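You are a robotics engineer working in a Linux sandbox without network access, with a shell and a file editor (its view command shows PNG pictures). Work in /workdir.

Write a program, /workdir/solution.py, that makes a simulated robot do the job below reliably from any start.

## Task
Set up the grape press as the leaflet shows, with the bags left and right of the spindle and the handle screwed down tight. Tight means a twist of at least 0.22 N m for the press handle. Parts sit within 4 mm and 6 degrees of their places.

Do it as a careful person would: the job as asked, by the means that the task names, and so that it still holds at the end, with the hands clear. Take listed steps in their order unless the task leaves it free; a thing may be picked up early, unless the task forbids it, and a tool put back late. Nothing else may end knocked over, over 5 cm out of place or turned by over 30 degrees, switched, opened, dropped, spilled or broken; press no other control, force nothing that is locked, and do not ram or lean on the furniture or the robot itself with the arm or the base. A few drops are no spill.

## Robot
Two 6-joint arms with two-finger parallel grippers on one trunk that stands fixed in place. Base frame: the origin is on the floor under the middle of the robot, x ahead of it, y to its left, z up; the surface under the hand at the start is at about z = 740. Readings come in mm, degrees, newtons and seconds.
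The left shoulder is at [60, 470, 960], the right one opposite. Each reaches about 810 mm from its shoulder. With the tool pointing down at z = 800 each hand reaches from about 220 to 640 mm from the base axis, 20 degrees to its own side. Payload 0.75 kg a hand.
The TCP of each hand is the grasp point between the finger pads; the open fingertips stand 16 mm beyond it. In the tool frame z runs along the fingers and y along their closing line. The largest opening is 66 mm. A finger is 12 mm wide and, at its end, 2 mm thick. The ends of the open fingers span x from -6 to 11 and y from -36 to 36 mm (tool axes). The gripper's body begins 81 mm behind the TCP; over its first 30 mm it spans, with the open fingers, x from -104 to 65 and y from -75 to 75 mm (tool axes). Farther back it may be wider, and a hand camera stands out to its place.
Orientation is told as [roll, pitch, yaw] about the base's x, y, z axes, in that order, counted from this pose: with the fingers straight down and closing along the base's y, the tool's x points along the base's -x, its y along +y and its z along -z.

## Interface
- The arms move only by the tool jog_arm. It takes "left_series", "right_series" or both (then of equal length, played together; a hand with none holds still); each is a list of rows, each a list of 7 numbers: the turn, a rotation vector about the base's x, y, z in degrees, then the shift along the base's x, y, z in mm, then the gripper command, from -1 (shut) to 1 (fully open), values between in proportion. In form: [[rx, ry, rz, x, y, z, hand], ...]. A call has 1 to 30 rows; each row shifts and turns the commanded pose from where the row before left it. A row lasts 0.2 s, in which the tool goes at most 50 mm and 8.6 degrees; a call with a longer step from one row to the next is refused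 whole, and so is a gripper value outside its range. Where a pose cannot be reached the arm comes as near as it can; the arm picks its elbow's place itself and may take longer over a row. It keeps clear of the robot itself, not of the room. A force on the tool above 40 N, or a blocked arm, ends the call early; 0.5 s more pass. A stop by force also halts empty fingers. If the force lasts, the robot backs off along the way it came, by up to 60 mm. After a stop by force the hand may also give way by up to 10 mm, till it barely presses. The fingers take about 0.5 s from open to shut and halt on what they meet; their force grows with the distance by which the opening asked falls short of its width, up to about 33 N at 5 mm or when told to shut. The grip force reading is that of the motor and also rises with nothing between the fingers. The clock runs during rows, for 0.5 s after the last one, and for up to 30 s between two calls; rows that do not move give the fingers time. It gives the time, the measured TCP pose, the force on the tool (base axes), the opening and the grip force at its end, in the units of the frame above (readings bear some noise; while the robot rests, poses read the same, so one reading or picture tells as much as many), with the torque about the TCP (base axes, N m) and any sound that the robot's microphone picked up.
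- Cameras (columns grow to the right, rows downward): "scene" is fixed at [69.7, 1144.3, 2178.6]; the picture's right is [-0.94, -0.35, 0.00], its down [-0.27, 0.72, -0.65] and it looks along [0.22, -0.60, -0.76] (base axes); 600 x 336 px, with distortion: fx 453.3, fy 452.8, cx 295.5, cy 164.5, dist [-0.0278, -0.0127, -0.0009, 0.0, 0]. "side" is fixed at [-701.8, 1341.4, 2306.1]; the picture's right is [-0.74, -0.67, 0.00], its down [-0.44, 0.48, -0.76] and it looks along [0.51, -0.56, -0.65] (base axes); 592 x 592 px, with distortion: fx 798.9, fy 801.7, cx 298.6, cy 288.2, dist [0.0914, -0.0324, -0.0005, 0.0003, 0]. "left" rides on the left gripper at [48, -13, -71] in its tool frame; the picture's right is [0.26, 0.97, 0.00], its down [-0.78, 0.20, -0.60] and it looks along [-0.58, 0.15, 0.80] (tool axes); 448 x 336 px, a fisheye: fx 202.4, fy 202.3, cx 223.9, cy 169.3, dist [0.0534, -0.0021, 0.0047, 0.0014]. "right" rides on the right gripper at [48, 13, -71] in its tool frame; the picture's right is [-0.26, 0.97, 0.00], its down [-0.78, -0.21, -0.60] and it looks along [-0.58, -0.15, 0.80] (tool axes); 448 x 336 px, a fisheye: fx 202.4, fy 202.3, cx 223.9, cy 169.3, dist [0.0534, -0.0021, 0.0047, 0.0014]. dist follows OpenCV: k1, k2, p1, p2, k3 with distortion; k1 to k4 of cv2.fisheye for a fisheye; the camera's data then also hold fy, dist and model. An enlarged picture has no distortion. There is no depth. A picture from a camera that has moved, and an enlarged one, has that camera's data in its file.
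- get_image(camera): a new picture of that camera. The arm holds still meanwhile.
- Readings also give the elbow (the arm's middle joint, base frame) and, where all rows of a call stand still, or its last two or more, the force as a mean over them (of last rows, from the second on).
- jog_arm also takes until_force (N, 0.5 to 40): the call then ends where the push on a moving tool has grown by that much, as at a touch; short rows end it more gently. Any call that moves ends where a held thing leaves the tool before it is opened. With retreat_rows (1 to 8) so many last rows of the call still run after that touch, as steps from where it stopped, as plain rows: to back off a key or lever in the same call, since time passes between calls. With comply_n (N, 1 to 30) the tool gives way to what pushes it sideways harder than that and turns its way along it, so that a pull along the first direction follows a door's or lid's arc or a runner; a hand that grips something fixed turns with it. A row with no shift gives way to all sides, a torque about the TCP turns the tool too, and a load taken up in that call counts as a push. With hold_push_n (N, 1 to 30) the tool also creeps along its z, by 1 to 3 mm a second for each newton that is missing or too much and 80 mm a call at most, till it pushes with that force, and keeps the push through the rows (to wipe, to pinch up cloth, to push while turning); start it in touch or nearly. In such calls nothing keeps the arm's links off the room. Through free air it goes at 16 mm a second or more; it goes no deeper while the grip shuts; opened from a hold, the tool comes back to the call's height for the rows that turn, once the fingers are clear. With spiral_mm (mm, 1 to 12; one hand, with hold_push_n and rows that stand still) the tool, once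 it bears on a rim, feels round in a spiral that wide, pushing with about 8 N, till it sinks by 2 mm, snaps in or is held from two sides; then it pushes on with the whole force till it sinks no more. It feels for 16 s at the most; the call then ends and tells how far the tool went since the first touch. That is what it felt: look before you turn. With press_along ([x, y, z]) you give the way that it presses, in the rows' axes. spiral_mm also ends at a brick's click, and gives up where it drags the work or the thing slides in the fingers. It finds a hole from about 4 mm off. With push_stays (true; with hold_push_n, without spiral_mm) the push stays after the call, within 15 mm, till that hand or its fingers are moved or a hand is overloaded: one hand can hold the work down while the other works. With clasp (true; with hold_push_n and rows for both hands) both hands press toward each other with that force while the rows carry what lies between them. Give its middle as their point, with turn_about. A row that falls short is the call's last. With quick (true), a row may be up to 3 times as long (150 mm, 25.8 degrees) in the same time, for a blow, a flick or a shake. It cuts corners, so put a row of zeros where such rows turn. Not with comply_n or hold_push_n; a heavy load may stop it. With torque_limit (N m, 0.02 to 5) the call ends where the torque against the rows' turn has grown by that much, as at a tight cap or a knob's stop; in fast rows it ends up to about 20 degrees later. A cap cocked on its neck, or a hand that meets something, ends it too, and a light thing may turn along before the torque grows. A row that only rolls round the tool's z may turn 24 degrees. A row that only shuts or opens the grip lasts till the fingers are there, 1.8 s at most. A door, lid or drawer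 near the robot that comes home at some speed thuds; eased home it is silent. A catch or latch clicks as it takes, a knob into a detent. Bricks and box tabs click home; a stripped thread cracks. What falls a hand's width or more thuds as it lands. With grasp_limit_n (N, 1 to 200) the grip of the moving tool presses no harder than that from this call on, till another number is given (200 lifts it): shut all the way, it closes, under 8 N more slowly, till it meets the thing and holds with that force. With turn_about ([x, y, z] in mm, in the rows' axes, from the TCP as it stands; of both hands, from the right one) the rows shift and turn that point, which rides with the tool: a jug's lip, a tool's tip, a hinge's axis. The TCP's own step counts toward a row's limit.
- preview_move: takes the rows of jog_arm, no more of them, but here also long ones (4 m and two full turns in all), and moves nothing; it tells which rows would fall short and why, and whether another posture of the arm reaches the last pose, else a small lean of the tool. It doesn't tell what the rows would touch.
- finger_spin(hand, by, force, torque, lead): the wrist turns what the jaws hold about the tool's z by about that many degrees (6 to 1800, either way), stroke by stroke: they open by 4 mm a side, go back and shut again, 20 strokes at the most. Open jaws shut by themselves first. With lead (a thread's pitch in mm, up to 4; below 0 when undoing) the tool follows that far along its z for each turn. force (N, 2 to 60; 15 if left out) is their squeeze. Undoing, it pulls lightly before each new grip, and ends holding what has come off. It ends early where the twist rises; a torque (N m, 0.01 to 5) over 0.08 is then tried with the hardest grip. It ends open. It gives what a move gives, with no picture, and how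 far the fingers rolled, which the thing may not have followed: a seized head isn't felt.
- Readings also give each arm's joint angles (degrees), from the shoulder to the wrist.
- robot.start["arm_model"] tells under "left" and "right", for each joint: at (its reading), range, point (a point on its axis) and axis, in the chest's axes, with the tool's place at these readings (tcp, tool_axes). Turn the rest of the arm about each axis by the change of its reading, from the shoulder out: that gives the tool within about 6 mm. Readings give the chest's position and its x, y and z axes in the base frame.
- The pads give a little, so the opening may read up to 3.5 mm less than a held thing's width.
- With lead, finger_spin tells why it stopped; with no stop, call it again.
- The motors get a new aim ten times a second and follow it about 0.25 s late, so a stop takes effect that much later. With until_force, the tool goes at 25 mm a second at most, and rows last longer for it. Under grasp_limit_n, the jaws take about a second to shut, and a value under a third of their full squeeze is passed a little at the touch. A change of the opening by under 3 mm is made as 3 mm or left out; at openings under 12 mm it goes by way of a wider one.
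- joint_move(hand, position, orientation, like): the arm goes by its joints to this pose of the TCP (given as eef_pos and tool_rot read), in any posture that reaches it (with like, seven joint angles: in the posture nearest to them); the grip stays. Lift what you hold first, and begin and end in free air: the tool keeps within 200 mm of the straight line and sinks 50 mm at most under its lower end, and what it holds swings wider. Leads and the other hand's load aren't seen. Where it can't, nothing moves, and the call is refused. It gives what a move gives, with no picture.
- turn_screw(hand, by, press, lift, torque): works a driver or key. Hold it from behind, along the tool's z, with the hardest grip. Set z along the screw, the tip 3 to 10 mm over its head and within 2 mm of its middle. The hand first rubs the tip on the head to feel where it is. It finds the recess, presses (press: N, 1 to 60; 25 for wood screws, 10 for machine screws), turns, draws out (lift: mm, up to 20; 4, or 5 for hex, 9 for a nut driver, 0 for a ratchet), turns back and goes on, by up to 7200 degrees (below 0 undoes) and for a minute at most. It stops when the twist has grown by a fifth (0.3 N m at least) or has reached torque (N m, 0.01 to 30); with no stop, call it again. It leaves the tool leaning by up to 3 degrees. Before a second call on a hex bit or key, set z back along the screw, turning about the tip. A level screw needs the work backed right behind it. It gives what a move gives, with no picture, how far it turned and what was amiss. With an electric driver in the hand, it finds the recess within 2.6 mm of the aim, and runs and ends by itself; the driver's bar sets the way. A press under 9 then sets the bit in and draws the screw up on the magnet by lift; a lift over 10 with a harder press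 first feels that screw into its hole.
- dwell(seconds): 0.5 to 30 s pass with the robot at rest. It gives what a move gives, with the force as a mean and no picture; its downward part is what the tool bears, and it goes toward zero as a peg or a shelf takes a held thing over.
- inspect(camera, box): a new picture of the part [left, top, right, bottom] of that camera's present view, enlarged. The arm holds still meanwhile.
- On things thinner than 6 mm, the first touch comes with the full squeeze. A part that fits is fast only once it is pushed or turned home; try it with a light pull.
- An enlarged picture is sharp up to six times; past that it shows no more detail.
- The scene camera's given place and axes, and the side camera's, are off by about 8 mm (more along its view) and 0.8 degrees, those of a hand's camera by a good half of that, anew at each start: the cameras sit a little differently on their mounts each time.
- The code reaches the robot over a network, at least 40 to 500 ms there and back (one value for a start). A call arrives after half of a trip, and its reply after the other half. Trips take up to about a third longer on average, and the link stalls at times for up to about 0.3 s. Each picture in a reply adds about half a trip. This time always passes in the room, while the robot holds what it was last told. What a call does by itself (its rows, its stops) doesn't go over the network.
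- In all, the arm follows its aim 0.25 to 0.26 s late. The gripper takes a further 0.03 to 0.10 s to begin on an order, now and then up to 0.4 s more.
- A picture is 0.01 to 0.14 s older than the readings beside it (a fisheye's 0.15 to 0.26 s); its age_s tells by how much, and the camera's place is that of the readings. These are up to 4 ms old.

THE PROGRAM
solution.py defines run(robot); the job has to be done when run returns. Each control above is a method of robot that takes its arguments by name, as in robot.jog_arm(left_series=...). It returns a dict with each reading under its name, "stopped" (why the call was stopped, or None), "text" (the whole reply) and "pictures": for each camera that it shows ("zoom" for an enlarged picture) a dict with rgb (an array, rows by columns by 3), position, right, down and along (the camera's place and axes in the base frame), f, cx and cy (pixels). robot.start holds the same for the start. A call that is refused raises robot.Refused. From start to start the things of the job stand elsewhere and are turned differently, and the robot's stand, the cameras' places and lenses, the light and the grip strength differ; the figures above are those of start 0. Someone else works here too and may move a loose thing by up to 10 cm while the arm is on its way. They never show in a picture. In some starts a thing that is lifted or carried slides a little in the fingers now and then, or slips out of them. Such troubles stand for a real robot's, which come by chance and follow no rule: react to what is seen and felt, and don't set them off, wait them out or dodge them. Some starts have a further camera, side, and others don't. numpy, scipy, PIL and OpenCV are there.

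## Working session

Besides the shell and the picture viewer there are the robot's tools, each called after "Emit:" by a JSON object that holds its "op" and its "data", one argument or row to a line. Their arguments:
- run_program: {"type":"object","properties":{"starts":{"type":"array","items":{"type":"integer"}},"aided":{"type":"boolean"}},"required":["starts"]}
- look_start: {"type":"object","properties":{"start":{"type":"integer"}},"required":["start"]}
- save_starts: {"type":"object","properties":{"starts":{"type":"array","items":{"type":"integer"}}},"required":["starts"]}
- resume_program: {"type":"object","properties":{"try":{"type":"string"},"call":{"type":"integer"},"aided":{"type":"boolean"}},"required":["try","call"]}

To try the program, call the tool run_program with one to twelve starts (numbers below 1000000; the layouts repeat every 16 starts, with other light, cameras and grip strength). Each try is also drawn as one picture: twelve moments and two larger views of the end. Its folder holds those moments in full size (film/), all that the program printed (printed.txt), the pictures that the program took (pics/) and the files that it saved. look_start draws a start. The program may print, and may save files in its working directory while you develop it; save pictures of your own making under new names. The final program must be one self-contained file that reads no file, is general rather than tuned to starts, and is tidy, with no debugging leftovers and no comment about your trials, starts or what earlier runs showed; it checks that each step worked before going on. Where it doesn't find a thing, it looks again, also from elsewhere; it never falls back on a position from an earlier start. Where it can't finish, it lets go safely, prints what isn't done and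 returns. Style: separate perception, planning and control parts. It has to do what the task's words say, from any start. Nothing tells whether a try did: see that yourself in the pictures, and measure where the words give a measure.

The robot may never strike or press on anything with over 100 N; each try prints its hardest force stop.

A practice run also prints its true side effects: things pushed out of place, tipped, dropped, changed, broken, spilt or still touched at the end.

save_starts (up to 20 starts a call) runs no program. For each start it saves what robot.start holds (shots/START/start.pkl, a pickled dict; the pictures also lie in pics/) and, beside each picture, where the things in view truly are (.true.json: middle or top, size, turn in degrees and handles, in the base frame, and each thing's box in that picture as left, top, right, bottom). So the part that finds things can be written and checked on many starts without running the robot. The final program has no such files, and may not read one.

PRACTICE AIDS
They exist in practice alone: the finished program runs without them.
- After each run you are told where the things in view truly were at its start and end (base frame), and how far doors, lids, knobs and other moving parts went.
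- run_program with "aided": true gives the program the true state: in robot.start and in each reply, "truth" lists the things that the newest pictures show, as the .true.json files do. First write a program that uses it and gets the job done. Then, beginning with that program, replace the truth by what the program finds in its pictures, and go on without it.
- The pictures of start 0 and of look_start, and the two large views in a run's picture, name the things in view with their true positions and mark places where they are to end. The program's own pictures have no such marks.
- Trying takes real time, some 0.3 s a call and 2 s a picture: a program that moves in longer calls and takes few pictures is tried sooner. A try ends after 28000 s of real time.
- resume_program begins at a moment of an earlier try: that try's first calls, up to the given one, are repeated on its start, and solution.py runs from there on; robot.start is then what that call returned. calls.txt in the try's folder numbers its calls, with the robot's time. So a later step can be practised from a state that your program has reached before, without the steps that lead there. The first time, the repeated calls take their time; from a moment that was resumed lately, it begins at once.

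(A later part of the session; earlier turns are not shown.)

```bash
cd /workdir; ls; ls src dev runs; wc -l src/*; cat solution.py
```

```text
dev
pics
runs
shots
solution.py
src
start0
view
dev:
__pycache__
basefit.py
build.py
calcam.py
cam.py
ctl.py
edge.py
geo1.pkl
geo1.py
harness.py
kcal.py
kcal2.py
kin.py
layouts.json
lib.py
mont.py
offline.py
plot.py
vis.py

runs:
002_start0
003_start0
004_start1
004_start12
004_start15
004_start7
005_start1
006_start1
006_start6
007_start1
007_start12
007_start6
008_start1
009_start1

src:
10_geometry.py
20_robot_model.py
30_parts.py
40_perception.py
45_detection.py
50_planning.py
60_control.py
70_workcell.py
  187 src/10_geometry.py
  148 src/20_robot_model.py
  159 src/30_parts.py
  182 src/40_perception.py
   46 src/45_detection.py
  182 src/50_planning.py
  161 src/60_control.py
  100 src/70_workcell.py
 1165 total
import sys
sys.path.insert(0, '/workdir/dev')
from lib import *
import harness as H
def run(robot):
    robot=H.Proxy(robot)
    try:
        c=Workcell(robot); c.wake(); c.calibrate_arms()
        print(c.base[:3,3],heading(c.base[:,0]))
        for h in HANDS: print(np.round(c.models[h].errors,2))
        H.save('cal',robot,c)
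    finally: H.dump()
```

```bash
cd /workdir; cat src/00* src/10_geometry.py src/20_robot_model.py 2>/dev/null
```

```text
"""Sets up the grape press: bags, staves, hoop, board, spacers, washer, handle.

Units are millimetres and degrees, poses are 4x4 matrices in the robot's base frame.
The file has five parts: models, perception, planning, control and the task itself.
"""
import functools
import itertools

import cv2
import numpy as np
from scipy.spatial import ConvexHull
from scipy.spatial.transform import Rotation


# ======================================================================================
# Geometry
# ======================================================================================

UP = np.array([0.0, 0.0, 1.0])


def turn(axis, angle):
    """Rotation (or a stack of them) about coordinate axis 0, 1 or 2, as a pose."""
    angle = np.radians(angle)
    i, j = (axis + 1) % 3, (axis + 2) % 3
    pose = np.tile(np.eye(4), np.shape(angle) + (1, 1))
    pose[..., i, i] = pose[..., j, j] = np.cos(angle)
    pose[..., j, i] = np.sin(angle)
    pose[..., i, j] = -np.sin(angle)
    return pose


def shift(x=0.0, y=0.0, z=0.0):
    pose = np.eye(4)
    pose[:3, 3] = x, y, z
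    return pose


def screw(step):
    """Pose from a rotation vector and a shift."""
    pose = shift(*step[3:6])
    pose[:3, :3] = cv2.Rodrigues(np.radians(np.asarray(step[:3], float)))[0]
    return pose


def rotation_vector(matrix):
    return Rotation.from_matrix(matrix[..., :3, :3]).as_rotvec(degrees=True)


def inverse(pose):
    result = np.eye(4)
    result[:3, :3] = pose[:3, :3].T
    result[:3, 3] = -pose[:3, :3].T @ pose[:3, 3]
    return result


def apply(pose, points):
    """Points carried by a pose, or by each of a stack of poses."""
    points = np.asarray(points, float)
    origin = pose[..., :3, 3] if points.ndim == 1 else pose[..., None, :3, 3]
    return points @ np.swapaxes(pose[..., :3, :3], -1, -2) + origin


def unit(vector):
    return vector / (np.linalg.norm(vector, axis=-1, keepdims=True) + 1e-12)


def angle_between(a, b):
    return np.degrees(np.arccos(np.clip(np.sum(unit(a) * unit(b), -1), -1, 1)))


def wrap(angle, period=360.0):
    return (angle + period / 2) % period - period / 2


def heading(vector):
    return np.degrees(np.arctan2(vector[..., 1], vector[..., 0]))


def polar(radius, azimuth, z=0.0):
    azimuth = np.radians(azimuth)
    return np.stack(np.broadcast_arrays(radius * np.cos(azimuth), radius * np.sin(azimuth), z), -1)


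def robust_fit(residuals, start, robust_rows, scale, iterations=3):
    """Gauss-Newton; the first robust_rows residuals lose weight beyond scale."""
    x = np.array(start, float)
    for _ in range(iterations):
        r = residuals(x)
        jacobian = np.array([(residuals(x + 1e-3 * e) - r) / 1e-3 for e in np.eye(len(x))]).T
        weight = np.ones(len(r))
        weight[:robust_rows] = 1 / (1 + (r[:robust_rows] / scale) ** 2)
        normal = jacobian.T @ (jacobian * weight[:, None]) + 1e-9 * np.eye(len(x))
        x -= np.linalg.solve(normal, jacobian.T @ (weight * r))
    return x


class Solid:
    """A convex body, given by its corners."""

    def __init__(self, corners):
        self.corners = np.array(corners, float)
        self.hull = ConvexHull(self.corners)
        self.planes = np.unique(np.round(self.hull.equations, 4), axis=0)
        self.centre = (self.corners.min(0) + self.corners.max(0)) / 2
        self.radius = np.linalg.norm(self.corners - self.centre, axis=1).max()

    def surface(self, spacing):
        """Points about spacing apart that cover the body's faces and include its corners."""
        points = [self.corners]
        for a, b, c in self.corners[self.hull.simplices]:
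            n = int(np.ceil(2 * max(np.linalg.norm([b - a, c - a, c - b], axis=1)) / spacing))
            s, t = np.array([(i, j) for i in range(n + 1) for j in range(n + 1 - i)]).T / n
            points.append(a + np.outer(s, b - a) + np.outer(t, c - a))
        points = np.vstack(points)
        first = np.unique(np.floor(points / spacing), axis=0, return_index=True)[1]
        return points[np.union1d(first, np.arange(len(self.corners)))]

    def blocks(self, eye, points, grow):
        """Which of the points this body, grown on all sides, hides from the eye."""
        sight = points - eye
        nearest = np.clip(sight @ (self.centre - eye) / (sight ** 2).sum(1), 0, 1)
        hidden = np.linalg.norm(eye + nearest[:, None] * sight - self.centre, axis=1) < self.radius + 2 * abs(grow)
        slope = sight[hidden] @ self.planes[:, :3].T
        slope[np.abs(slope) < 1e-9] = 1e-9
        crossing = (grow - self.planes @ np.append(eye, 1)) / slope
        enter = np.where(slope < 0, crossing, 0).max(1, initial=0)
        leave = np.where(slope > 0, crossing, 1).min(1, initial=1)
        hidden[hidden] = enter < leave
        return hidden


def box(x, y, z):
    return Solid(list(itertools.product(x, y, z)))


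def circle(radius, z=0.0, sides=48):
    return polar(radius, np.arange(sides) * 360 / sides, z)


def octagon(apothem, z=0.0):
    return polar(apothem / np.cos(np.pi / 8), 22.5 + 45 * np.arange(8), z)


def rectangle(half_x, half_y, z=0.0):
    return np.array([[half_x, -half_y, z], [half_x, half_y, z], [-half_x, half_y, z], [-half_x, -half_y, z]], float)


def loft(*outlines):
    return Solid(np.vstack(outlines))


def disc(radius, low, high, bevel):
    return loft(circle(radius - bevel, low), circle(radius, low + bevel),
                circle(radius, high - bevel), circle(radius - bevel, high))


def edge_samples(starts, ends, faces, crease, spacing):
    """Rows of point, direction, the normals of the two faces that meet there, and a crease flag."""
    lengths = np.linalg.norm(ends - starts, axis=1)
    along = np.arange(spacing / 2, lengths.sum(), spacing)
    index = np.searchsorted(np.cumsum(lengths), along)
    direction = unit(ends - starts)[index]
    points = ends[index] - direction * (np.cumsum(lengths)[index] - along)[:, None]
    return np.c_[points, direction, faces[index].reshape(-1, 6), crease[index]]


def solid_edges(solid, spacing, creases=True):
    """Edges of a body. Gentle ones count only where they form its outline."""
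    hull = solid.hull
    facet, corner = np.nonzero(hull.neighbors > np.arange(len(hull.neighbors))[:, None])
    faces = hull.equations[np.c_[facet, hull.neighbors[facet, corner]], :3]
    ends = solid.corners[hull.simplices[facet[:, None], (corner[:, None] + [1, 2]) % 3]]
    bend = angle_between(faces[:, 0], faces[:, 1])
    real = bend > 0.5
    return edge_samples(ends[real, 0], ends[real, 1], faces[real], (bend[real] > 35) & creases, spacing)


def rim_edges(outline, spacing, facing=UP):
    """A closed line drawn on a face, such as the mouth of a bore."""
    count = len(outline)
    return edge_samples(outline, np.roll(outline, -1, 0), np.tile(facing, (count, 2, 1)), np.ones(count), spacing)


def placed_edges(edges, pose):
    vectors = edges[:, 3:12].reshape(-1, 3, 3) @ pose[:3, :3].T
    return np.c_[apply(pose, edges[:, :3]), vectors.reshape(-1, 9), edges[:, 12]]


# ======================================================================================
# Model of the robot
# ======================================================================================

HANDS = ("left", "right")
OTHER = {"left": "right", "right": "left"}
MIRROR = {"left": -1.0, "right": 1.0}
SHOULDER = {"left": np.array([60.0, 470.0, 960.0]), "right": np.array([60.0, -470.0, 960.0])}
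UPPER_ARM = np.array([59.55, 0.0, 300.0])
FOREARM = 300.0
HAND_LENGTH = 199.7
MAX_OPENING = 66.0
# Working ranges: short of the stops, of the stretched elbow and of the straight wrist.
JOINT_LOW = np.array([-60.0, -70.0, 25.0, -165.0, 16.0, -168.0])
JOINT_HIGH = np.array([125.0, 69.0, 150.0, 165.0, 120.0, 168.0])
PARKED = np.array([5.0, -25.0, 105.0, 0.0, 85.0, 0.0])
TOOL_DOWN = np.diag([-1.0, 1.0, -1.0, 1.0])
CAMERA_ON_TOOL = {"left": np.array([48.0, -13.0, -71.0]), "right": np.array([48.0, 13.0, -71.0])}


def arm_frames(hand, joints):
    """Frames after each of the six joints, and the tool's; joints may be a stack."""
    q, mirror = np.asarray(joints, float), MIRROR[hand]
    waist = shift(*SHOULDER[hand]) @ turn(2, mirror * q[..., 0])
    upper = waist @ turn(1, q[..., 1])
    fore = upper @ shift(*UPPER_ARM) @ turn(1, q[..., 2] - 90)
    roll = fore @ shift(FOREARM) @ turn(0, mirror * q[..., 3])
    wrist = roll @ turn(1, q[..., 4])
    flange = wrist @ turn(0, mirror * q[..., 5])
    return waist, upper, fore, roll, wrist, flange, flange @ shift(HAND_LENGTH) @ turn(1, 90)


def tool_pose(hand, joints):
    return arm_frames(hand, joints)[-1]


def solve_joints(hand, pose, least_elbow=0.0):
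    """Joint angles for a tool pose or a stack of them; what is too far away is pointed at."""
    mirror = MIRROR[hand]
    wrist = pose[..., :3, 3] - HAND_LENGTH * pose[..., :3, 2] - SHOULDER[hand]
    upper, crank = np.linalg.norm(UPPER_ARM), np.degrees(np.arctan2(UPPER_ARM[0], UPPER_ARM[2]))
    bend = np.arccos(np.clip(((wrist ** 2).sum(-1) - upper ** 2 - FOREARM ** 2) / (2 * upper * FOREARM), -1, 1))
    bend = np.maximum(bend, np.radians(least_elbow - crank))
    lean = (np.arctan2(np.hypot(wrist[..., 0], wrist[..., 1]), wrist[..., 2])
            - np.arctan2(FOREARM * np.sin(bend), upper + FOREARM * np.cos(bend)))
    waist, shoulder, elbow = heading(wrist), np.degrees(lean) - crank, np.degrees(bend) + crank
    m = turn(1, 90 - shoulder - elbow) @ turn(2, -waist) @ pose @ turn(1, -90)
    roll = np.degrees(np.arctan2(m[..., 1, 0], -m[..., 2, 0]))
    pitch = np.degrees(np.arccos(np.clip(m[..., 0, 0], -1, 1)))
    spin = np.degrees(np.arctan2(m[..., 0, 1], m[..., 0, 2]))
    return np.stack([mirror * waist, shoulder, elbow, mirror * roll, pitch, mirror * spin], -1)


def gravity_torques(hand, joints):
    """Torque of the arm's own weight on each joint, in N m."""
    waist, upper, fore, roll, wrist, flange, _ = arm_frames(hand, joints)
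    masses = [(1, 0.79, apply(upper, 0.72 * UPPER_ARM)), (2, 0.32, apply(fore, [105, 0, 0])),
              (3, 0.41, apply(fore, [249, 0, 0])), (4, 0.115, apply(wrist, [47, 0, 0])),
              (5, 0.775, apply(flange, [111, 0, 18]))]
    axes = [(waist, 2), (upper, 1), (fore, 1), (roll, 0), (wrist, 1), (flange, 0)]
    torques = []
    for index, (frame, axis) in enumerate(axes):
        lever = sum(mass * (place - frame[..., :3, 3]) for link, mass, place in masses if link >= index)
        sense = 1.0 if axis == 1 else MIRROR[hand]
        torques.append(9.81e-3 * sense * np.sum(frame[..., :3, axis] * np.cross(lever, -UP), -1))
    return np.stack(torques, -1)


class ArmModel:
    """How an arm's true joint angles and its camera differ from what it reports."""
    SAG = np.array([0.0, -0.015, -0.11, 0.04, -0.3, 0.0])  # degrees per N m of its own weight
    # Prior spread of the errors: joint offsets, extra sag, turn and shift of the camera.
    SPREAD = np.r_[1.5, 1.5, 1.5, 3, 3, 3, 0.001, 0.03, 0.05, 0.1, 0.3, 0.1, [0.45] * 3, [5.0] * 3]

    def __init__(self, hand, nominal_mount, errors=np.zeros(18)):
        self.hand, self.nominal_mount, self.errors = hand, nominal_mount, errors
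        self.mount = nominal_mount @ screw(errors[12:])

    def misreading(self, joints):
        return self.errors[:6] + (self.SAG + self.errors[6:12]) * gravity_torques(self.hand, joints)

    def true_joints(self, readings):
        return readings + self.misreading(readings)

    def readings(self, joints):
        return joints - self.misreading(joints - self.errors[:6])

    def camera(self, joints):
        return tool_pose(self.hand, joints) @ self.mount

    def room(self, joints):
        """Degrees left to the nearest end of a working range; negative beyond it."""
        stops = self.errors[:6] * [1, 1, 0, 1, 0, 1]
        return np.minimum(joints - stops - JOINT_LOW, JOINT_HIGH - joints + stops).min(-1)


def finger(side):
    """One finger of the shut gripper in the tool frame."""
    sections = [(16, -4, 7, 0, 2), (-43, -27, 23, 3, 24), (-80, -29, 28, 5, 26)]
    return Solid([(x, side * y, z) for z, x0, x1, y0, y1 in sections for x in (x0, x1) for y in (y0, y1)])


class GripperShape:
    """The hand's solids and surface points in the tool frame."""

    def __init__(self, hand):
        lens = CAMERA_ON_TOOL[hand][1]
        self.fingers = {side: finger(side) for side in (-1, 1)}
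        self.lens_block = box((37, 62), (lens - 10, lens + 10), (-94, -69))
        self.body = [box((-40, 28), (-78, 78), (-112, -80)), box((-110, -40), (-21, 21), (-138, -90)),
                     box((-45, 30), (-32, 32), (-225, -112))]
        parts = [(self.fingers[-1].surface(5), -0.5), (self.fingers[1].surface(5), 0.5),
                 (self.lens_block.surface(6), 0)] + [(solid.surface(11), 0) for solid in self.body]
        self.shut_points = np.vstack([points for points, _ in parts])
        self.travel = np.vstack([np.tile([0, share, 0], (len(points), 1)) for points, share in parts])
        self.sparse = np.unique(np.floor(self.shut_points / 18), axis=0, return_index=True)[1]

    def points(self, opening):
        return self.shut_points + opening * self.travel

    def solids(self, pose, opening):
        placed = [(solid, pose @ shift(y=side * opening / 2)) for side, solid in self.fingers.items()]
        return placed + [(solid, pose) for solid in self.body]


GRIPPER = {hand: GripperShape(hand) for hand in HANDS}
FOREARM_SOLID = box((-30, FOREARM + 25), (-32, 32), (-28, 28))
FOREARM_POINTS = FOREARM_SOLID.surface(28)
UPPER_ARM_SOLID = box((-30, 90), (-35, 35), (-30, 330))
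# Balls (x, y, z, radius) that cover the hand, in the tool frame.
HAND_BALLS = np.array([[0, 22, -15, 40], [0, -22, -15, 40], [0, 45, -75, 52], [0, -45, -75, 52], [45, 0, -82, 35],
                       [-75, 0, -114, 48], [-8, 0, -135, 55], [-8, 0, -195, 55]], float)


def arm_solids(hand, joints, opening):
    _, upper, fore, _, _, _, tool = arm_frames(hand, joints)
    return [(UPPER_ARM_SOLID, upper), (FOREARM_SOLID, fore)] + GRIPPER[hand].solids(tool, opening)


def arm_balls(hand, joints, load=np.empty((0, 4))):
    """Centres and radii of balls that cover an arm; load adds balls that ride with the tool."""
    _, upper, fore, _, _, _, tool = arm_frames(hand, joints)
    riding = np.vstack([HAND_BALLS, load])
    centres = [apply(upper, np.outer([0.5, 0.75, 1], UPPER_ARM)),
               apply(fore, np.outer([0.2, 0.4, 0.6, 0.8], [FOREARM, 0, 0])), apply(tool, riding[:, :3])]
    return np.concatenate(centres, -2), np.r_[[60] * 3, [52] * 4, riding[:, 3]]
```

```bash
cd /workdir; cat src/30_parts.py src/40_perception.py src/45_detection.py
```

```text
# ======================================================================================
# Models of the press and its parts
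# ======================================================================================

TABLE_Z = 740.0
# Heights in the base's own frame, whose origin lies on the table under the spindle.
DISH_FLOOR, SOCKET_TOP, SPINDLE_TIP = 40.0, 60.0, 223.0
SOCKET_APOTHEM = 67.25
RACK_FLOOR, RACK_TOP = 6.0, 24.0
PAD = np.array([1.5, 0.0, 11.0])  # where the fingertips bear, in the tool frame


class Grasp:
    """A way to hold a part: the tool's pose in the part's frame and the width between the pads."""

    def __init__(self, pad, toward, tilt, roll, width, cost=0.0):
        self.pose = shift(*pad) @ turn(2, toward) @ turn(1, -tilt) @ TOOL_DOWN @ turn(2, roll) @ shift(*-PAD)
        self.width, self.tilt, self.roll, self.toward = width, tilt, roll, toward
        self.cost = cost + 0.01 * tilt


def pad_height(lowest, tilt):
    """Height of the pads when the fingertips' lowest corner is at the given height."""
    return lowest + 5 * np.cos(np.radians(tilt)) + 5.5 * np.sin(np.radians(tilt))


def leanings(most, step=5):
    return itertools.product(range(0, most + 1, step), (0, 180))


class Kind:
    """What is known about a sort of part; its origin is the middle of its underside."""

    def __init__(self, name, solids, edges=(), grasps=(), symmetry=1, most_drop=0.0, pick_gap=14.0, release_gap=8.0):
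        self.name, self.solids, self.grasps = name, solids, list(grasps)
        self.edges = np.vstack([np.empty((0, 13)), *edges])
        self.symmetry = symmetry
        self.turns = turn(2, np.arange(symmetry) * 360.0 / symmetry)
        self.most_drop, self.pick_gap, self.release_gap = most_drop, pick_gap, release_gap
        self.corners = np.vstack([solid.corners for solid in solids])
        self.height = self.corners[:, 2].max()
        self.middle = np.array([0, 0, self.height / 2])
        self.radius = np.linalg.norm(self.corners - self.middle, axis=1).max()

    def points(self):
        points = np.vstack([solid.surface(12) for solid in self.solids])
        return points[np.unique(np.floor(points / 10), axis=0, return_index=True)[1]]


def stave_kind():
    body = loft(rectangle(3.5, 19.5, 0), rectangle(5, 21, 1.5), rectangle(5, 21, 113.5), rectangle(3.5, 19.5, 115))
    grasps = []
    for tilt, roll in leanings(85):
        for depth in (17, 11):
            shallow = 0.06 * (17 - depth)
            grasps.append(Grasp((0, -6 * np.sin(np.radians(tilt)), 115 - depth), 90, tilt, roll, 10, shallow))
            grasps.append(Grasp((0, 0, 115 - depth), 0, tilt, roll, 42, shallow + 0.3))
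        if tilt >= 70:
            grasps.append(Grasp((-2, 0, 106), 0, tilt, roll, 42, 1.0))
    return Kind("stave", [body], [solid_edges(body, 2)], grasps, symmetry=2, most_drop=15)


BAG_RADIUS, BAG_CENTRE = 54.0, -31.0


def bag_outline(inset, z):
    half_angle = np.degrees(np.arccos((8 + inset) / (BAG_RADIUS - inset)))
    return polar(BAG_RADIUS - inset, np.linspace(-half_angle, half_angle, 25), z) + [BAG_CENTRE, 0, 0]


def bag_kind():
    body = loft(*(bag_outline(inset, z) for inset, z in ((3, 0), (0, 3), (0, 67), (3, 70))))
    grasps = []
    for (tilt, roll), sense, lowest, aside in itertools.product(leanings(65), (-1, 1), (48, 55), (8, 16)):
        thickness = np.sqrt(BAG_RADIUS ** 2 - aside ** 2) + BAG_CENTRE + 23
        grasps.append(Grasp((thickness / 2 - 23, -sense * aside, pad_height(lowest, tilt)), 90 * sense, tilt, roll,
                            thickness, 0.03 * aside + 0.08 * (lowest - 48)))
    return Kind("bag", [body], [solid_edges(body, 2.5, creases=False)], grasps,
                most_drop=14, pick_gap=18, release_gap=5)


def hoop_kind():
    walls = [loft(*(octagon(apothem, z)[[i - 1, i]] for apothem, z in ((76, 0), (73, 0), (76, 22), (60, 22), (60, 19))))
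             for i in range(8)]
    edges = [solid_edges(loft(octagon(76, 0), octagon(76, 22)), 3), rim_edges(octagon(60, 22), 3)]
    grasps = [Grasp((68, 0, pad_height(3, tilt)), 90 * sense, tilt, roll, 16)
              for (tilt, roll), sense in itertools.product(leanings(60), (-1, 1))]
    return Kind("hoop", walls, edges, grasps, symmetry=8, most_drop=6, pick_gap=18)


def round_kind(name, layers, mouth, lowest, most_drop):
    """A part turned about its bore, from (radius, bottom, top, bevel) layers; it is held by the top one."""
    solids = [disc(*layer) for layer in layers]
    radius, _, top, _ = layers[-1]
    edges = [solid_edges(solid, layers[0][0] / 18) for solid in solids] + [rim_edges(circle(mouth, top), 1.5)]
    grasps = [Grasp((0, 0, pad_height(lowest, tilt)), 0, tilt, roll, 2 * radius) for tilt, roll in leanings(60)]
    return Kind(name, solids, edges, grasps, symmetry=24, most_drop=most_drop)


def handle_kind():
    along_x = shift(z=18) @ turn(1, 90)
    arms = [Solid(apply(along_x, np.vstack([circle(5.5, sense * end, 24) for end in (15, 58)]))) for sense in (-1, 1)]
    ball = np.vstack([circle(9 * np.cos(slope), 9 * np.sin(slope), 16) for slope in np.linspace(-1.35, 1.35, 8)])
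    solids = [disc(16, 0, 24, 0.8), *arms, *(Solid(ball + [sense * 64, 0, 18]) for sense in (-1, 1))]
    edges = [solid_edges(solid, 1.5, creases=solid is solids[0]) for solid in solids] + [rim_edges(circle(7, 24), 1.5)]
    grasps = [Grasp((0, 0, pad_height(5, tilt)), 0, tilt, roll, 32) for tilt, roll in leanings(60)]
    return Kind("handle", solids, edges, grasps, symmetry=2)


def base_kind():
    dish = loft(circle(102, 38, 90), circle(105.7, 56, 90))
    spindle = loft(circle(6, DISH_FLOOR, 24), circle(6, SPINDLE_TIP - 6, 24), circle(4, SPINDLE_TIP, 24))
    spout = loft(*(np.array([[-95, -27, z], [-95, 27, z], [-129, -14, z], [-129, 14, z]]) for z in (36, 56)))
    socket = np.vstack([rim_edges(rectangle(6.88 + wall, 22.89 + wall, SOCKET_TOP), 4) for wall in (-1.4, 1.4)])
    sockets = [placed_edges(socket, turn(2, 45 * i) @ shift(x=SOCKET_APOTHEM)) for i in range(8)]
    rim = solid_edges(dish, 4, creases=False)
    rim = rim[(rim[:, 0] > -95) & (np.abs(rim[:, 5]) < 0.5)]
    collar = loft(octagon(75.5, DISH_FLOOR), octagon(75.5, SOCKET_TOP - 0.5))
    return Kind("base", [dish, collar, spout, spindle], [rim, solid_edges(spindle, 4, creases=False), *sockets])


def rack_kind():
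    plate = loft(rectangle(96, 76, 0), rectangle(96, 76, RACK_TOP))
    return Kind("rack", [plate], [solid_edges(plate, 4)], symmetry=2)


STAVE, BAG, HOOP, HANDLE = stave_kind(), bag_kind(), hoop_kind(), handle_kind()
BOARD = round_kind("board", [(57, 0, 12, 0.8), (20, 12, 30, 0.8)], mouth=7.5, lowest=15, most_drop=30)
SPACER = round_kind("spacer", [(26, 0, 24, 1)], mouth=9, lowest=5, most_drop=20)
WASHER = round_kind("washer", [(21, 0, 9, 0.8)], mouth=8.5, lowest=1, most_drop=10)
BASE, RACK = base_kind(), rack_kind()
LEAFLET = Kind("leaflet", [box((190, 450), (-290, 290), (0, 60)), box((210, 450), (-290, 290), (0, 330))])
STAND = Kind("robot stand", [box((-100, 185), (-640, 640), (0, 105))])
UNSEEN = Kind("unseen things", [box((230, 900), (-800, 800), (0, 240)), box((690, 900), (-800, 800), (0, 330))])
CLUTTER = Kind("unseen parts", [box((-250, 300), (-680, 680), (0, 125))])

# Where the parts belong, in the base's frame, and where the staves stand in the rack's.
BAG_PLACES = [turn(2, yaw) @ shift(x=-BAG_CENTRE, z=DISH_FLOOR) for yaw in (90, -90)]
SOCKET_PLACES = [turn(2, 45 * i) @ shift(x=SOCKET_APOTHEM, z=DISH_FLOOR) for i in range(8)]
HOOP_PLACE = shift(z=DISH_FLOOR + STAVE.height - 19)
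STACK_FLOOR = DISH_FLOOR + BAG.height
RACK_SLOTS = [shift(x, y, RACK_FLOOR) for x in (-66, -22, 22, 66) for y in (-40, 40)]


class Thing:
    """A part as the robot believes it to lie."""

    def __init__(self, kind, pose):
        self.kind, self.pose = kind, pose
        self.in_place = False

    def middle(self):
        return apply(self.pose, self.kind.middle)

    def solids(self):
        return [(solid, self.pose) for solid in self.kind.solids]


# ======================================================================================
# Perception
# ======================================================================================

class View:
    """A picture, the pose of the camera that took it, and the solids known to be in its way."""

    def __init__(self, picture, pose, screens=()):
        self.rgb, self.pose, self.screens = picture["rgb"], pose, list(screens)
        self.focal = np.array([picture["f"], picture.get("fy", picture["f"])])
        self.centre = np.array([picture["cx"], picture["cy"]])
        self.fisheye = np.array(picture["dist"][:4]) if picture.get("model") == "fisheye" else None
        self.size = np.array(self.rgb.shape[1::-1])

    @property
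    def eye(self):
        return self.pose[:3, 3]

    def bend(self, angle):
        return angle * np.polyval(np.append(self.fisheye[::-1], 1), angle ** 2)

    def project(self, points):
        local = (points - self.eye) @ self.pose[:3, :3]
        if self.fisheye is None:
            scale = 1 / np.maximum(local[..., 2], 1e-3)
        else:
            radius = np.hypot(local[..., 0], local[..., 1]) + 1e-9
            scale = self.bend(np.minimum(np.arctan2(radius, local[..., 2]), 1.6)) / radius
        return local[..., :2] * scale[..., None] * self.focal + self.centre

    def rays(self, pixels):
        flat = (np.asarray(pixels, float) - self.centre) / self.focal
        radius = np.linalg.norm(flat, axis=-1, keepdims=True) + 1e-9
        table = np.linspace(0, 1.5, 300)
        angle = np.arctan(radius) if self.fisheye is None else np.interp(radius, self.bend(table), table)
        return np.concatenate([flat / radius * np.sin(angle), np.cos(angle)], -1) @ self.pose[:3, :3].T

    def on_level(self, pixels, z):
        rays = self.rays(pixels)
        return self.eye + rays * (z - self.eye[2]) / np.minimum(rays[..., 2:], -1e-3)

    def frames(self, pixels, border=3):
        return ((pixels >= border) & (pixels <= self.size - 1 - border)).all(-1)

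    def smooth(self):
        return cv2.GaussianBlur(self.rgb.astype(np.float32), (0, 0), 0.8)

    def edge_maps(self):
        """Edge strength and direction (as a vector of doubled angle), ever more blurred."""
        gx, gy = (contrast(cv2.Sobel(self.smooth, -1, *order) / 4, self.smooth) for order in ((1, 0), (0, 1)))
        field = np.dstack([(gx * gx - gy * gy).sum(2), 2 * (gx * gy).sum(2)])
        energy = (gx * gx + gy * gy).sum(2)
        floor = 0.04 ** 2 + 4 * np.median(energy) + 0.7 * cv2.GaussianBlur(energy, (0, 0), 1.5)
        field /= (energy + floor)[..., None]
        return {blur: cv2.GaussianBlur(field, (0, 0), blur) for blur in (1, 2, 4, 8)}


def contrast(change, colour):
    """A colour change relative to the brightness, with changes of hue counted double."""
    tone = unit(colour + 10)
    lighter = np.sum(change * tone, -1, keepdims=True) * tone
    return (2 * change - lighter) / (np.linalg.norm(colour, axis=-1, keepdims=True) + 40)


def sample(image, pixels):
    grid = pixels.reshape(len(pixels), -1, 2).astype(np.float32)
    values = cv2.remap(image, grid, None, cv2.INTER_LINEAR, borderMode=cv2.BORDER_REPLICATE)
    return values.reshape(pixels.shape[:-1] + image.shape[2:])


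def hidden(eye, points, screens, grow):
    result = np.zeros(len(points), bool)
    for solid, pose in screens:
        back = inverse(pose)
        result |= solid.blocks(apply(back, eye), apply(back, points), grow)
    return result


def facing_edges(kind, pose, eye):
    """The edges of a part that show from the eye if nothing else is in the way."""
    edges = placed_edges(kind.edges, pose)
    front = np.einsum("nfk,nk->nf", edges[:, 6:12].reshape(-1, 2, 3), eye - edges[:, :3]) > 0
    edges = edges[(front[:, 0] != front[:, 1]) | (front.all(1) & (edges[:, 12] > 0))]
    if len(kind.solids) > 1:
        edges = edges[~hidden(eye, edges[:, :3], [(solid, pose) for solid in kind.solids], -0.3)]
    return edges


class Trace:
    """A part's visible edges in one view, and how they move there with the part's freedoms."""

    def __init__(self, view, kind, pose, frame, spread, most=500):
        edges = facing_edges(kind, pose, view.eye)
        edges = edges[view.frames(view.project(edges[:, :3]))]
        edges = edges[~hidden(view.eye, edges[:, :3], view.screens, 2.0)]
        edges = edges[::max(1, len(edges) // most)]
        self.view, self.points = view, edges[:, :3]
        self.pixels = view.project(self.points)
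        self.tangents = unit(view.project(self.points + 0.1 * edges[:, 3:6]) - self.pixels)
        self.normals = self.tangents[:, ::-1] * [-1, 1]
        nudges = frame @ np.array([screw(1e-2 * step) for step in np.diag(spread)]) @ inverse(frame)
        self.motion = (view.project(apply(nudges, self.points)) - self.pixels) / 1e-2
        self.across = np.einsum("knc,nc->nk", self.motion, self.normals)

    def support(self, guesses, blur, stride):
        """How well the picture's edges agree with each guess."""
        pixels = self.pixels[::stride] + np.tensordot(guesses, self.motion[:, ::stride], 1)
        nx, ny = self.normals[::stride].T
        field = sample(self.view.edge_maps[blur], pixels)
        return field[..., 0] @ (nx * nx - ny * ny) + field[..., 1] @ (2 * nx * ny)

    def nearest_edges(self, reach):
        """For each point the offset across it to the best edge nearby, and that edge's strength."""
        steps = np.arange(-reach - 1, reach + 1.1, 0.5)
        grid = (self.pixels[:, None, None] + self.normals[:, None, None] * steps[:, None, None]
                + self.tangents[:, None, None] * np.arange(-3, 3.1, 1.5)[:, None])
        colours = sample(self.view.smooth, grid).mean(2)
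        strength = np.linalg.norm(contrast(colours[:, 2:] - colours[:, :-2], colours.mean(1, keepdims=True)), axis=-1)
        before, peak, after = strength[:, :-2], strength[:, 1:-1], strength[:, 2:]
        steps = steps[2:-2]
        merit = np.where((peak >= before) & (peak >= after), np.sqrt(peak) / (1 + (steps / reach) ** 2), 0)
        best = np.arange(len(merit)), merit.argmax(1)
        fine = 0.25 * (before[best] - after[best]) / np.minimum(before[best] - 2 * peak[best] + after[best], -1e-9)
        return steps[best[1]] + np.clip(fine, -0.5, 0.5), peak[best] * (merit[best] > 0)


class Fit:
    """A measured pose, the share and number of edge points found where it puts them, and its doubt."""

    def __init__(self, pose, share=0.0, count=0, doubt=np.full(6, np.inf)):
        self.pose, self.share, self.count, self.doubt = pose, share, count, doubt


def search_pose(traces, rng, swarm=1200):
    """The best-supported guess, in units of the spread, by a swarm that closes in on it."""
    across = np.vstack([trace.across for trace in traces])
    stiffness = across.T @ across / len(across)
    stride = max(1, len(across) // 200)
    guesses = rng.normal(size=(swarm, 6)) * rng.choice([0.5, 1.2], (swarm, 1))
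    blurs = [blur for blur in (8, 4, 4, 2, 2, 1, 1) if blur <= max(2, np.sqrt(np.trace(stiffness)) / 2)]
    for blur in blurs:
        support = sum(trace.support(guesses, blur, stride) for trace in traces)
        merit = support / max(support.max(), 1e-6) - 0.012 * (guesses ** 2).sum(1)
        elite = guesses[np.argsort(-merit)[:swarm // 20]]
        scatter = np.linalg.cholesky(np.linalg.inv(4 * np.eye(6) + 3 * stiffness / blur ** 2))
        guesses = np.vstack([elite, np.repeat(elite, 19, 0) + rng.normal(size=(19 * len(elite), 6)) @ scatter.T])
    return guesses[0]


def fit_pose(kind, pose, views, spread, frame=None):
    """Match a part's edges to the views. Spread: the prior turns and shifts in the frame's axes."""
    frame = pose @ shift(*kind.middle) if frame is None else frame
    spread, x = np.array(spread, float), np.zeros(6)

    def current():
        return frame @ screw(x * spread) @ inverse(frame) @ pose

    def traces():
        found = [Trace(view, kind, current(), frame @ shift(*(x * spread)[3:]), spread) for view in views]
        return [trace for trace in found if len(trace.points) >= 12]

    for reach in (None, 3, 2, 1.5):
        seen = traces()
        if not seen:
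            return Fit(pose)
        if reach is None:
            x = search_pose(seen, np.random.default_rng(0))
            continue
        offsets, strengths = map(np.concatenate, zip(*(trace.nearest_edges(reach) for trace in seen)))
        across, step = np.vstack([trace.across for trace in seen]), np.zeros(6)
        trust = strengths ** 2 / (strengths ** 2 + 0.025 ** 2)
        for _ in range(4):
            weights = trust / (1 + ((offsets - across @ step) / (reach / 3)) ** 2) / 1.5 ** 2
            information = across.T @ (across * weights[:, None]) + np.eye(6)
            step = np.linalg.solve(information, across.T @ (weights * offsets) - x)
        x = x + step
    good = (np.abs(offsets - across @ step) < 1.0) & (strengths > 0.015)
    return Fit(current(), good.mean(), good.sum(), np.sqrt(np.diag(np.linalg.inv(information))) * spread)


def find_base(view):
    """Rough place of the base's middle: the big red disc. None if the view shows none."""
    rgb = view.smooth + 6
    red = (rgb[..., 0] > 1.8 * rgb[..., 1]) & (rgb[..., 0] > 1.6 * rgb[..., 2]) & (rgb[..., 2] > 0.62 * rgb[..., 1])
    x, y = np.mgrid[250:800:4, -450:450:4]
    places = np.dstack([x, y, np.full(x.shape, TABLE_Z + 50)])
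    radius = 4 * np.hypot(*np.mgrid[-32:33, -32:33])
    template = (radius < 104) - 0.5 * ((radius >= 112) & (radius < 128))
    match = cv2.filter2D(sample(red.astype(np.float32), view.project(places)), -1, template / (radius < 104).sum(),
                         borderType=cv2.BORDER_CONSTANT)
    return places.reshape(-1, 3)[match.argmax()] if match.max() > 0.4 else None


class Sighting:
    """The base as one hand's camera saw it at known joint readings."""

    def __init__(self, hand, readings, view, fit):
        self.hand, self.readings = hand, readings
        self.seen = inverse(view.pose) @ fit.pose @ shift(z=SOCKET_TOP)
        self.doubt = np.hypot(fit.doubt, [0.07] * 3 + [0.4] * 3)


def calibrate(models, base, sightings):
    """The arm models and the base's pose that explain the sightings best."""
    def unpack(x):
        fitted = {hand: ArmModel(hand, models[hand].nominal_mount, x[18 * i:18 * i + 18] * ArmModel.SPREAD)
                  for i, hand in enumerate(HANDS)}
        return fitted, shift(x[36], x[37], TABLE_Z) @ turn(2, x[38])

    def residuals(x):
        fitted, pose = unpack(x)
        rows = []
        for hand, model in fitted.items():
            own = [sighting for sighting in sightings if sighting.hand == hand]
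            if own:
                cameras = model.camera(model.true_joints(np.array([sighting.readings for sighting in own])))
                miss = inverse(pose @ shift(z=SOCKET_TOP)) @ cameras @ np.array([sighting.seen for sighting in own])
                rows.append(np.c_[rotation_vector(miss), miss[:, :3, 3]] / [sighting.doubt for sighting in own])
        return np.r_[np.vstack(rows).ravel(), x[:36], x[38] / 3]

    x = np.r_[np.concatenate([models[hand].errors / ArmModel.SPREAD for hand in HANDS]), base[:2, 3], heading(base[:, 0])]
    x = robust_fit(residuals, x, 6 * len(sightings), scale=30, iterations=2)
    x = robust_fit(residuals, x, 6 * len(sightings), scale=3, iterations=2)
    return unpack(x)
```

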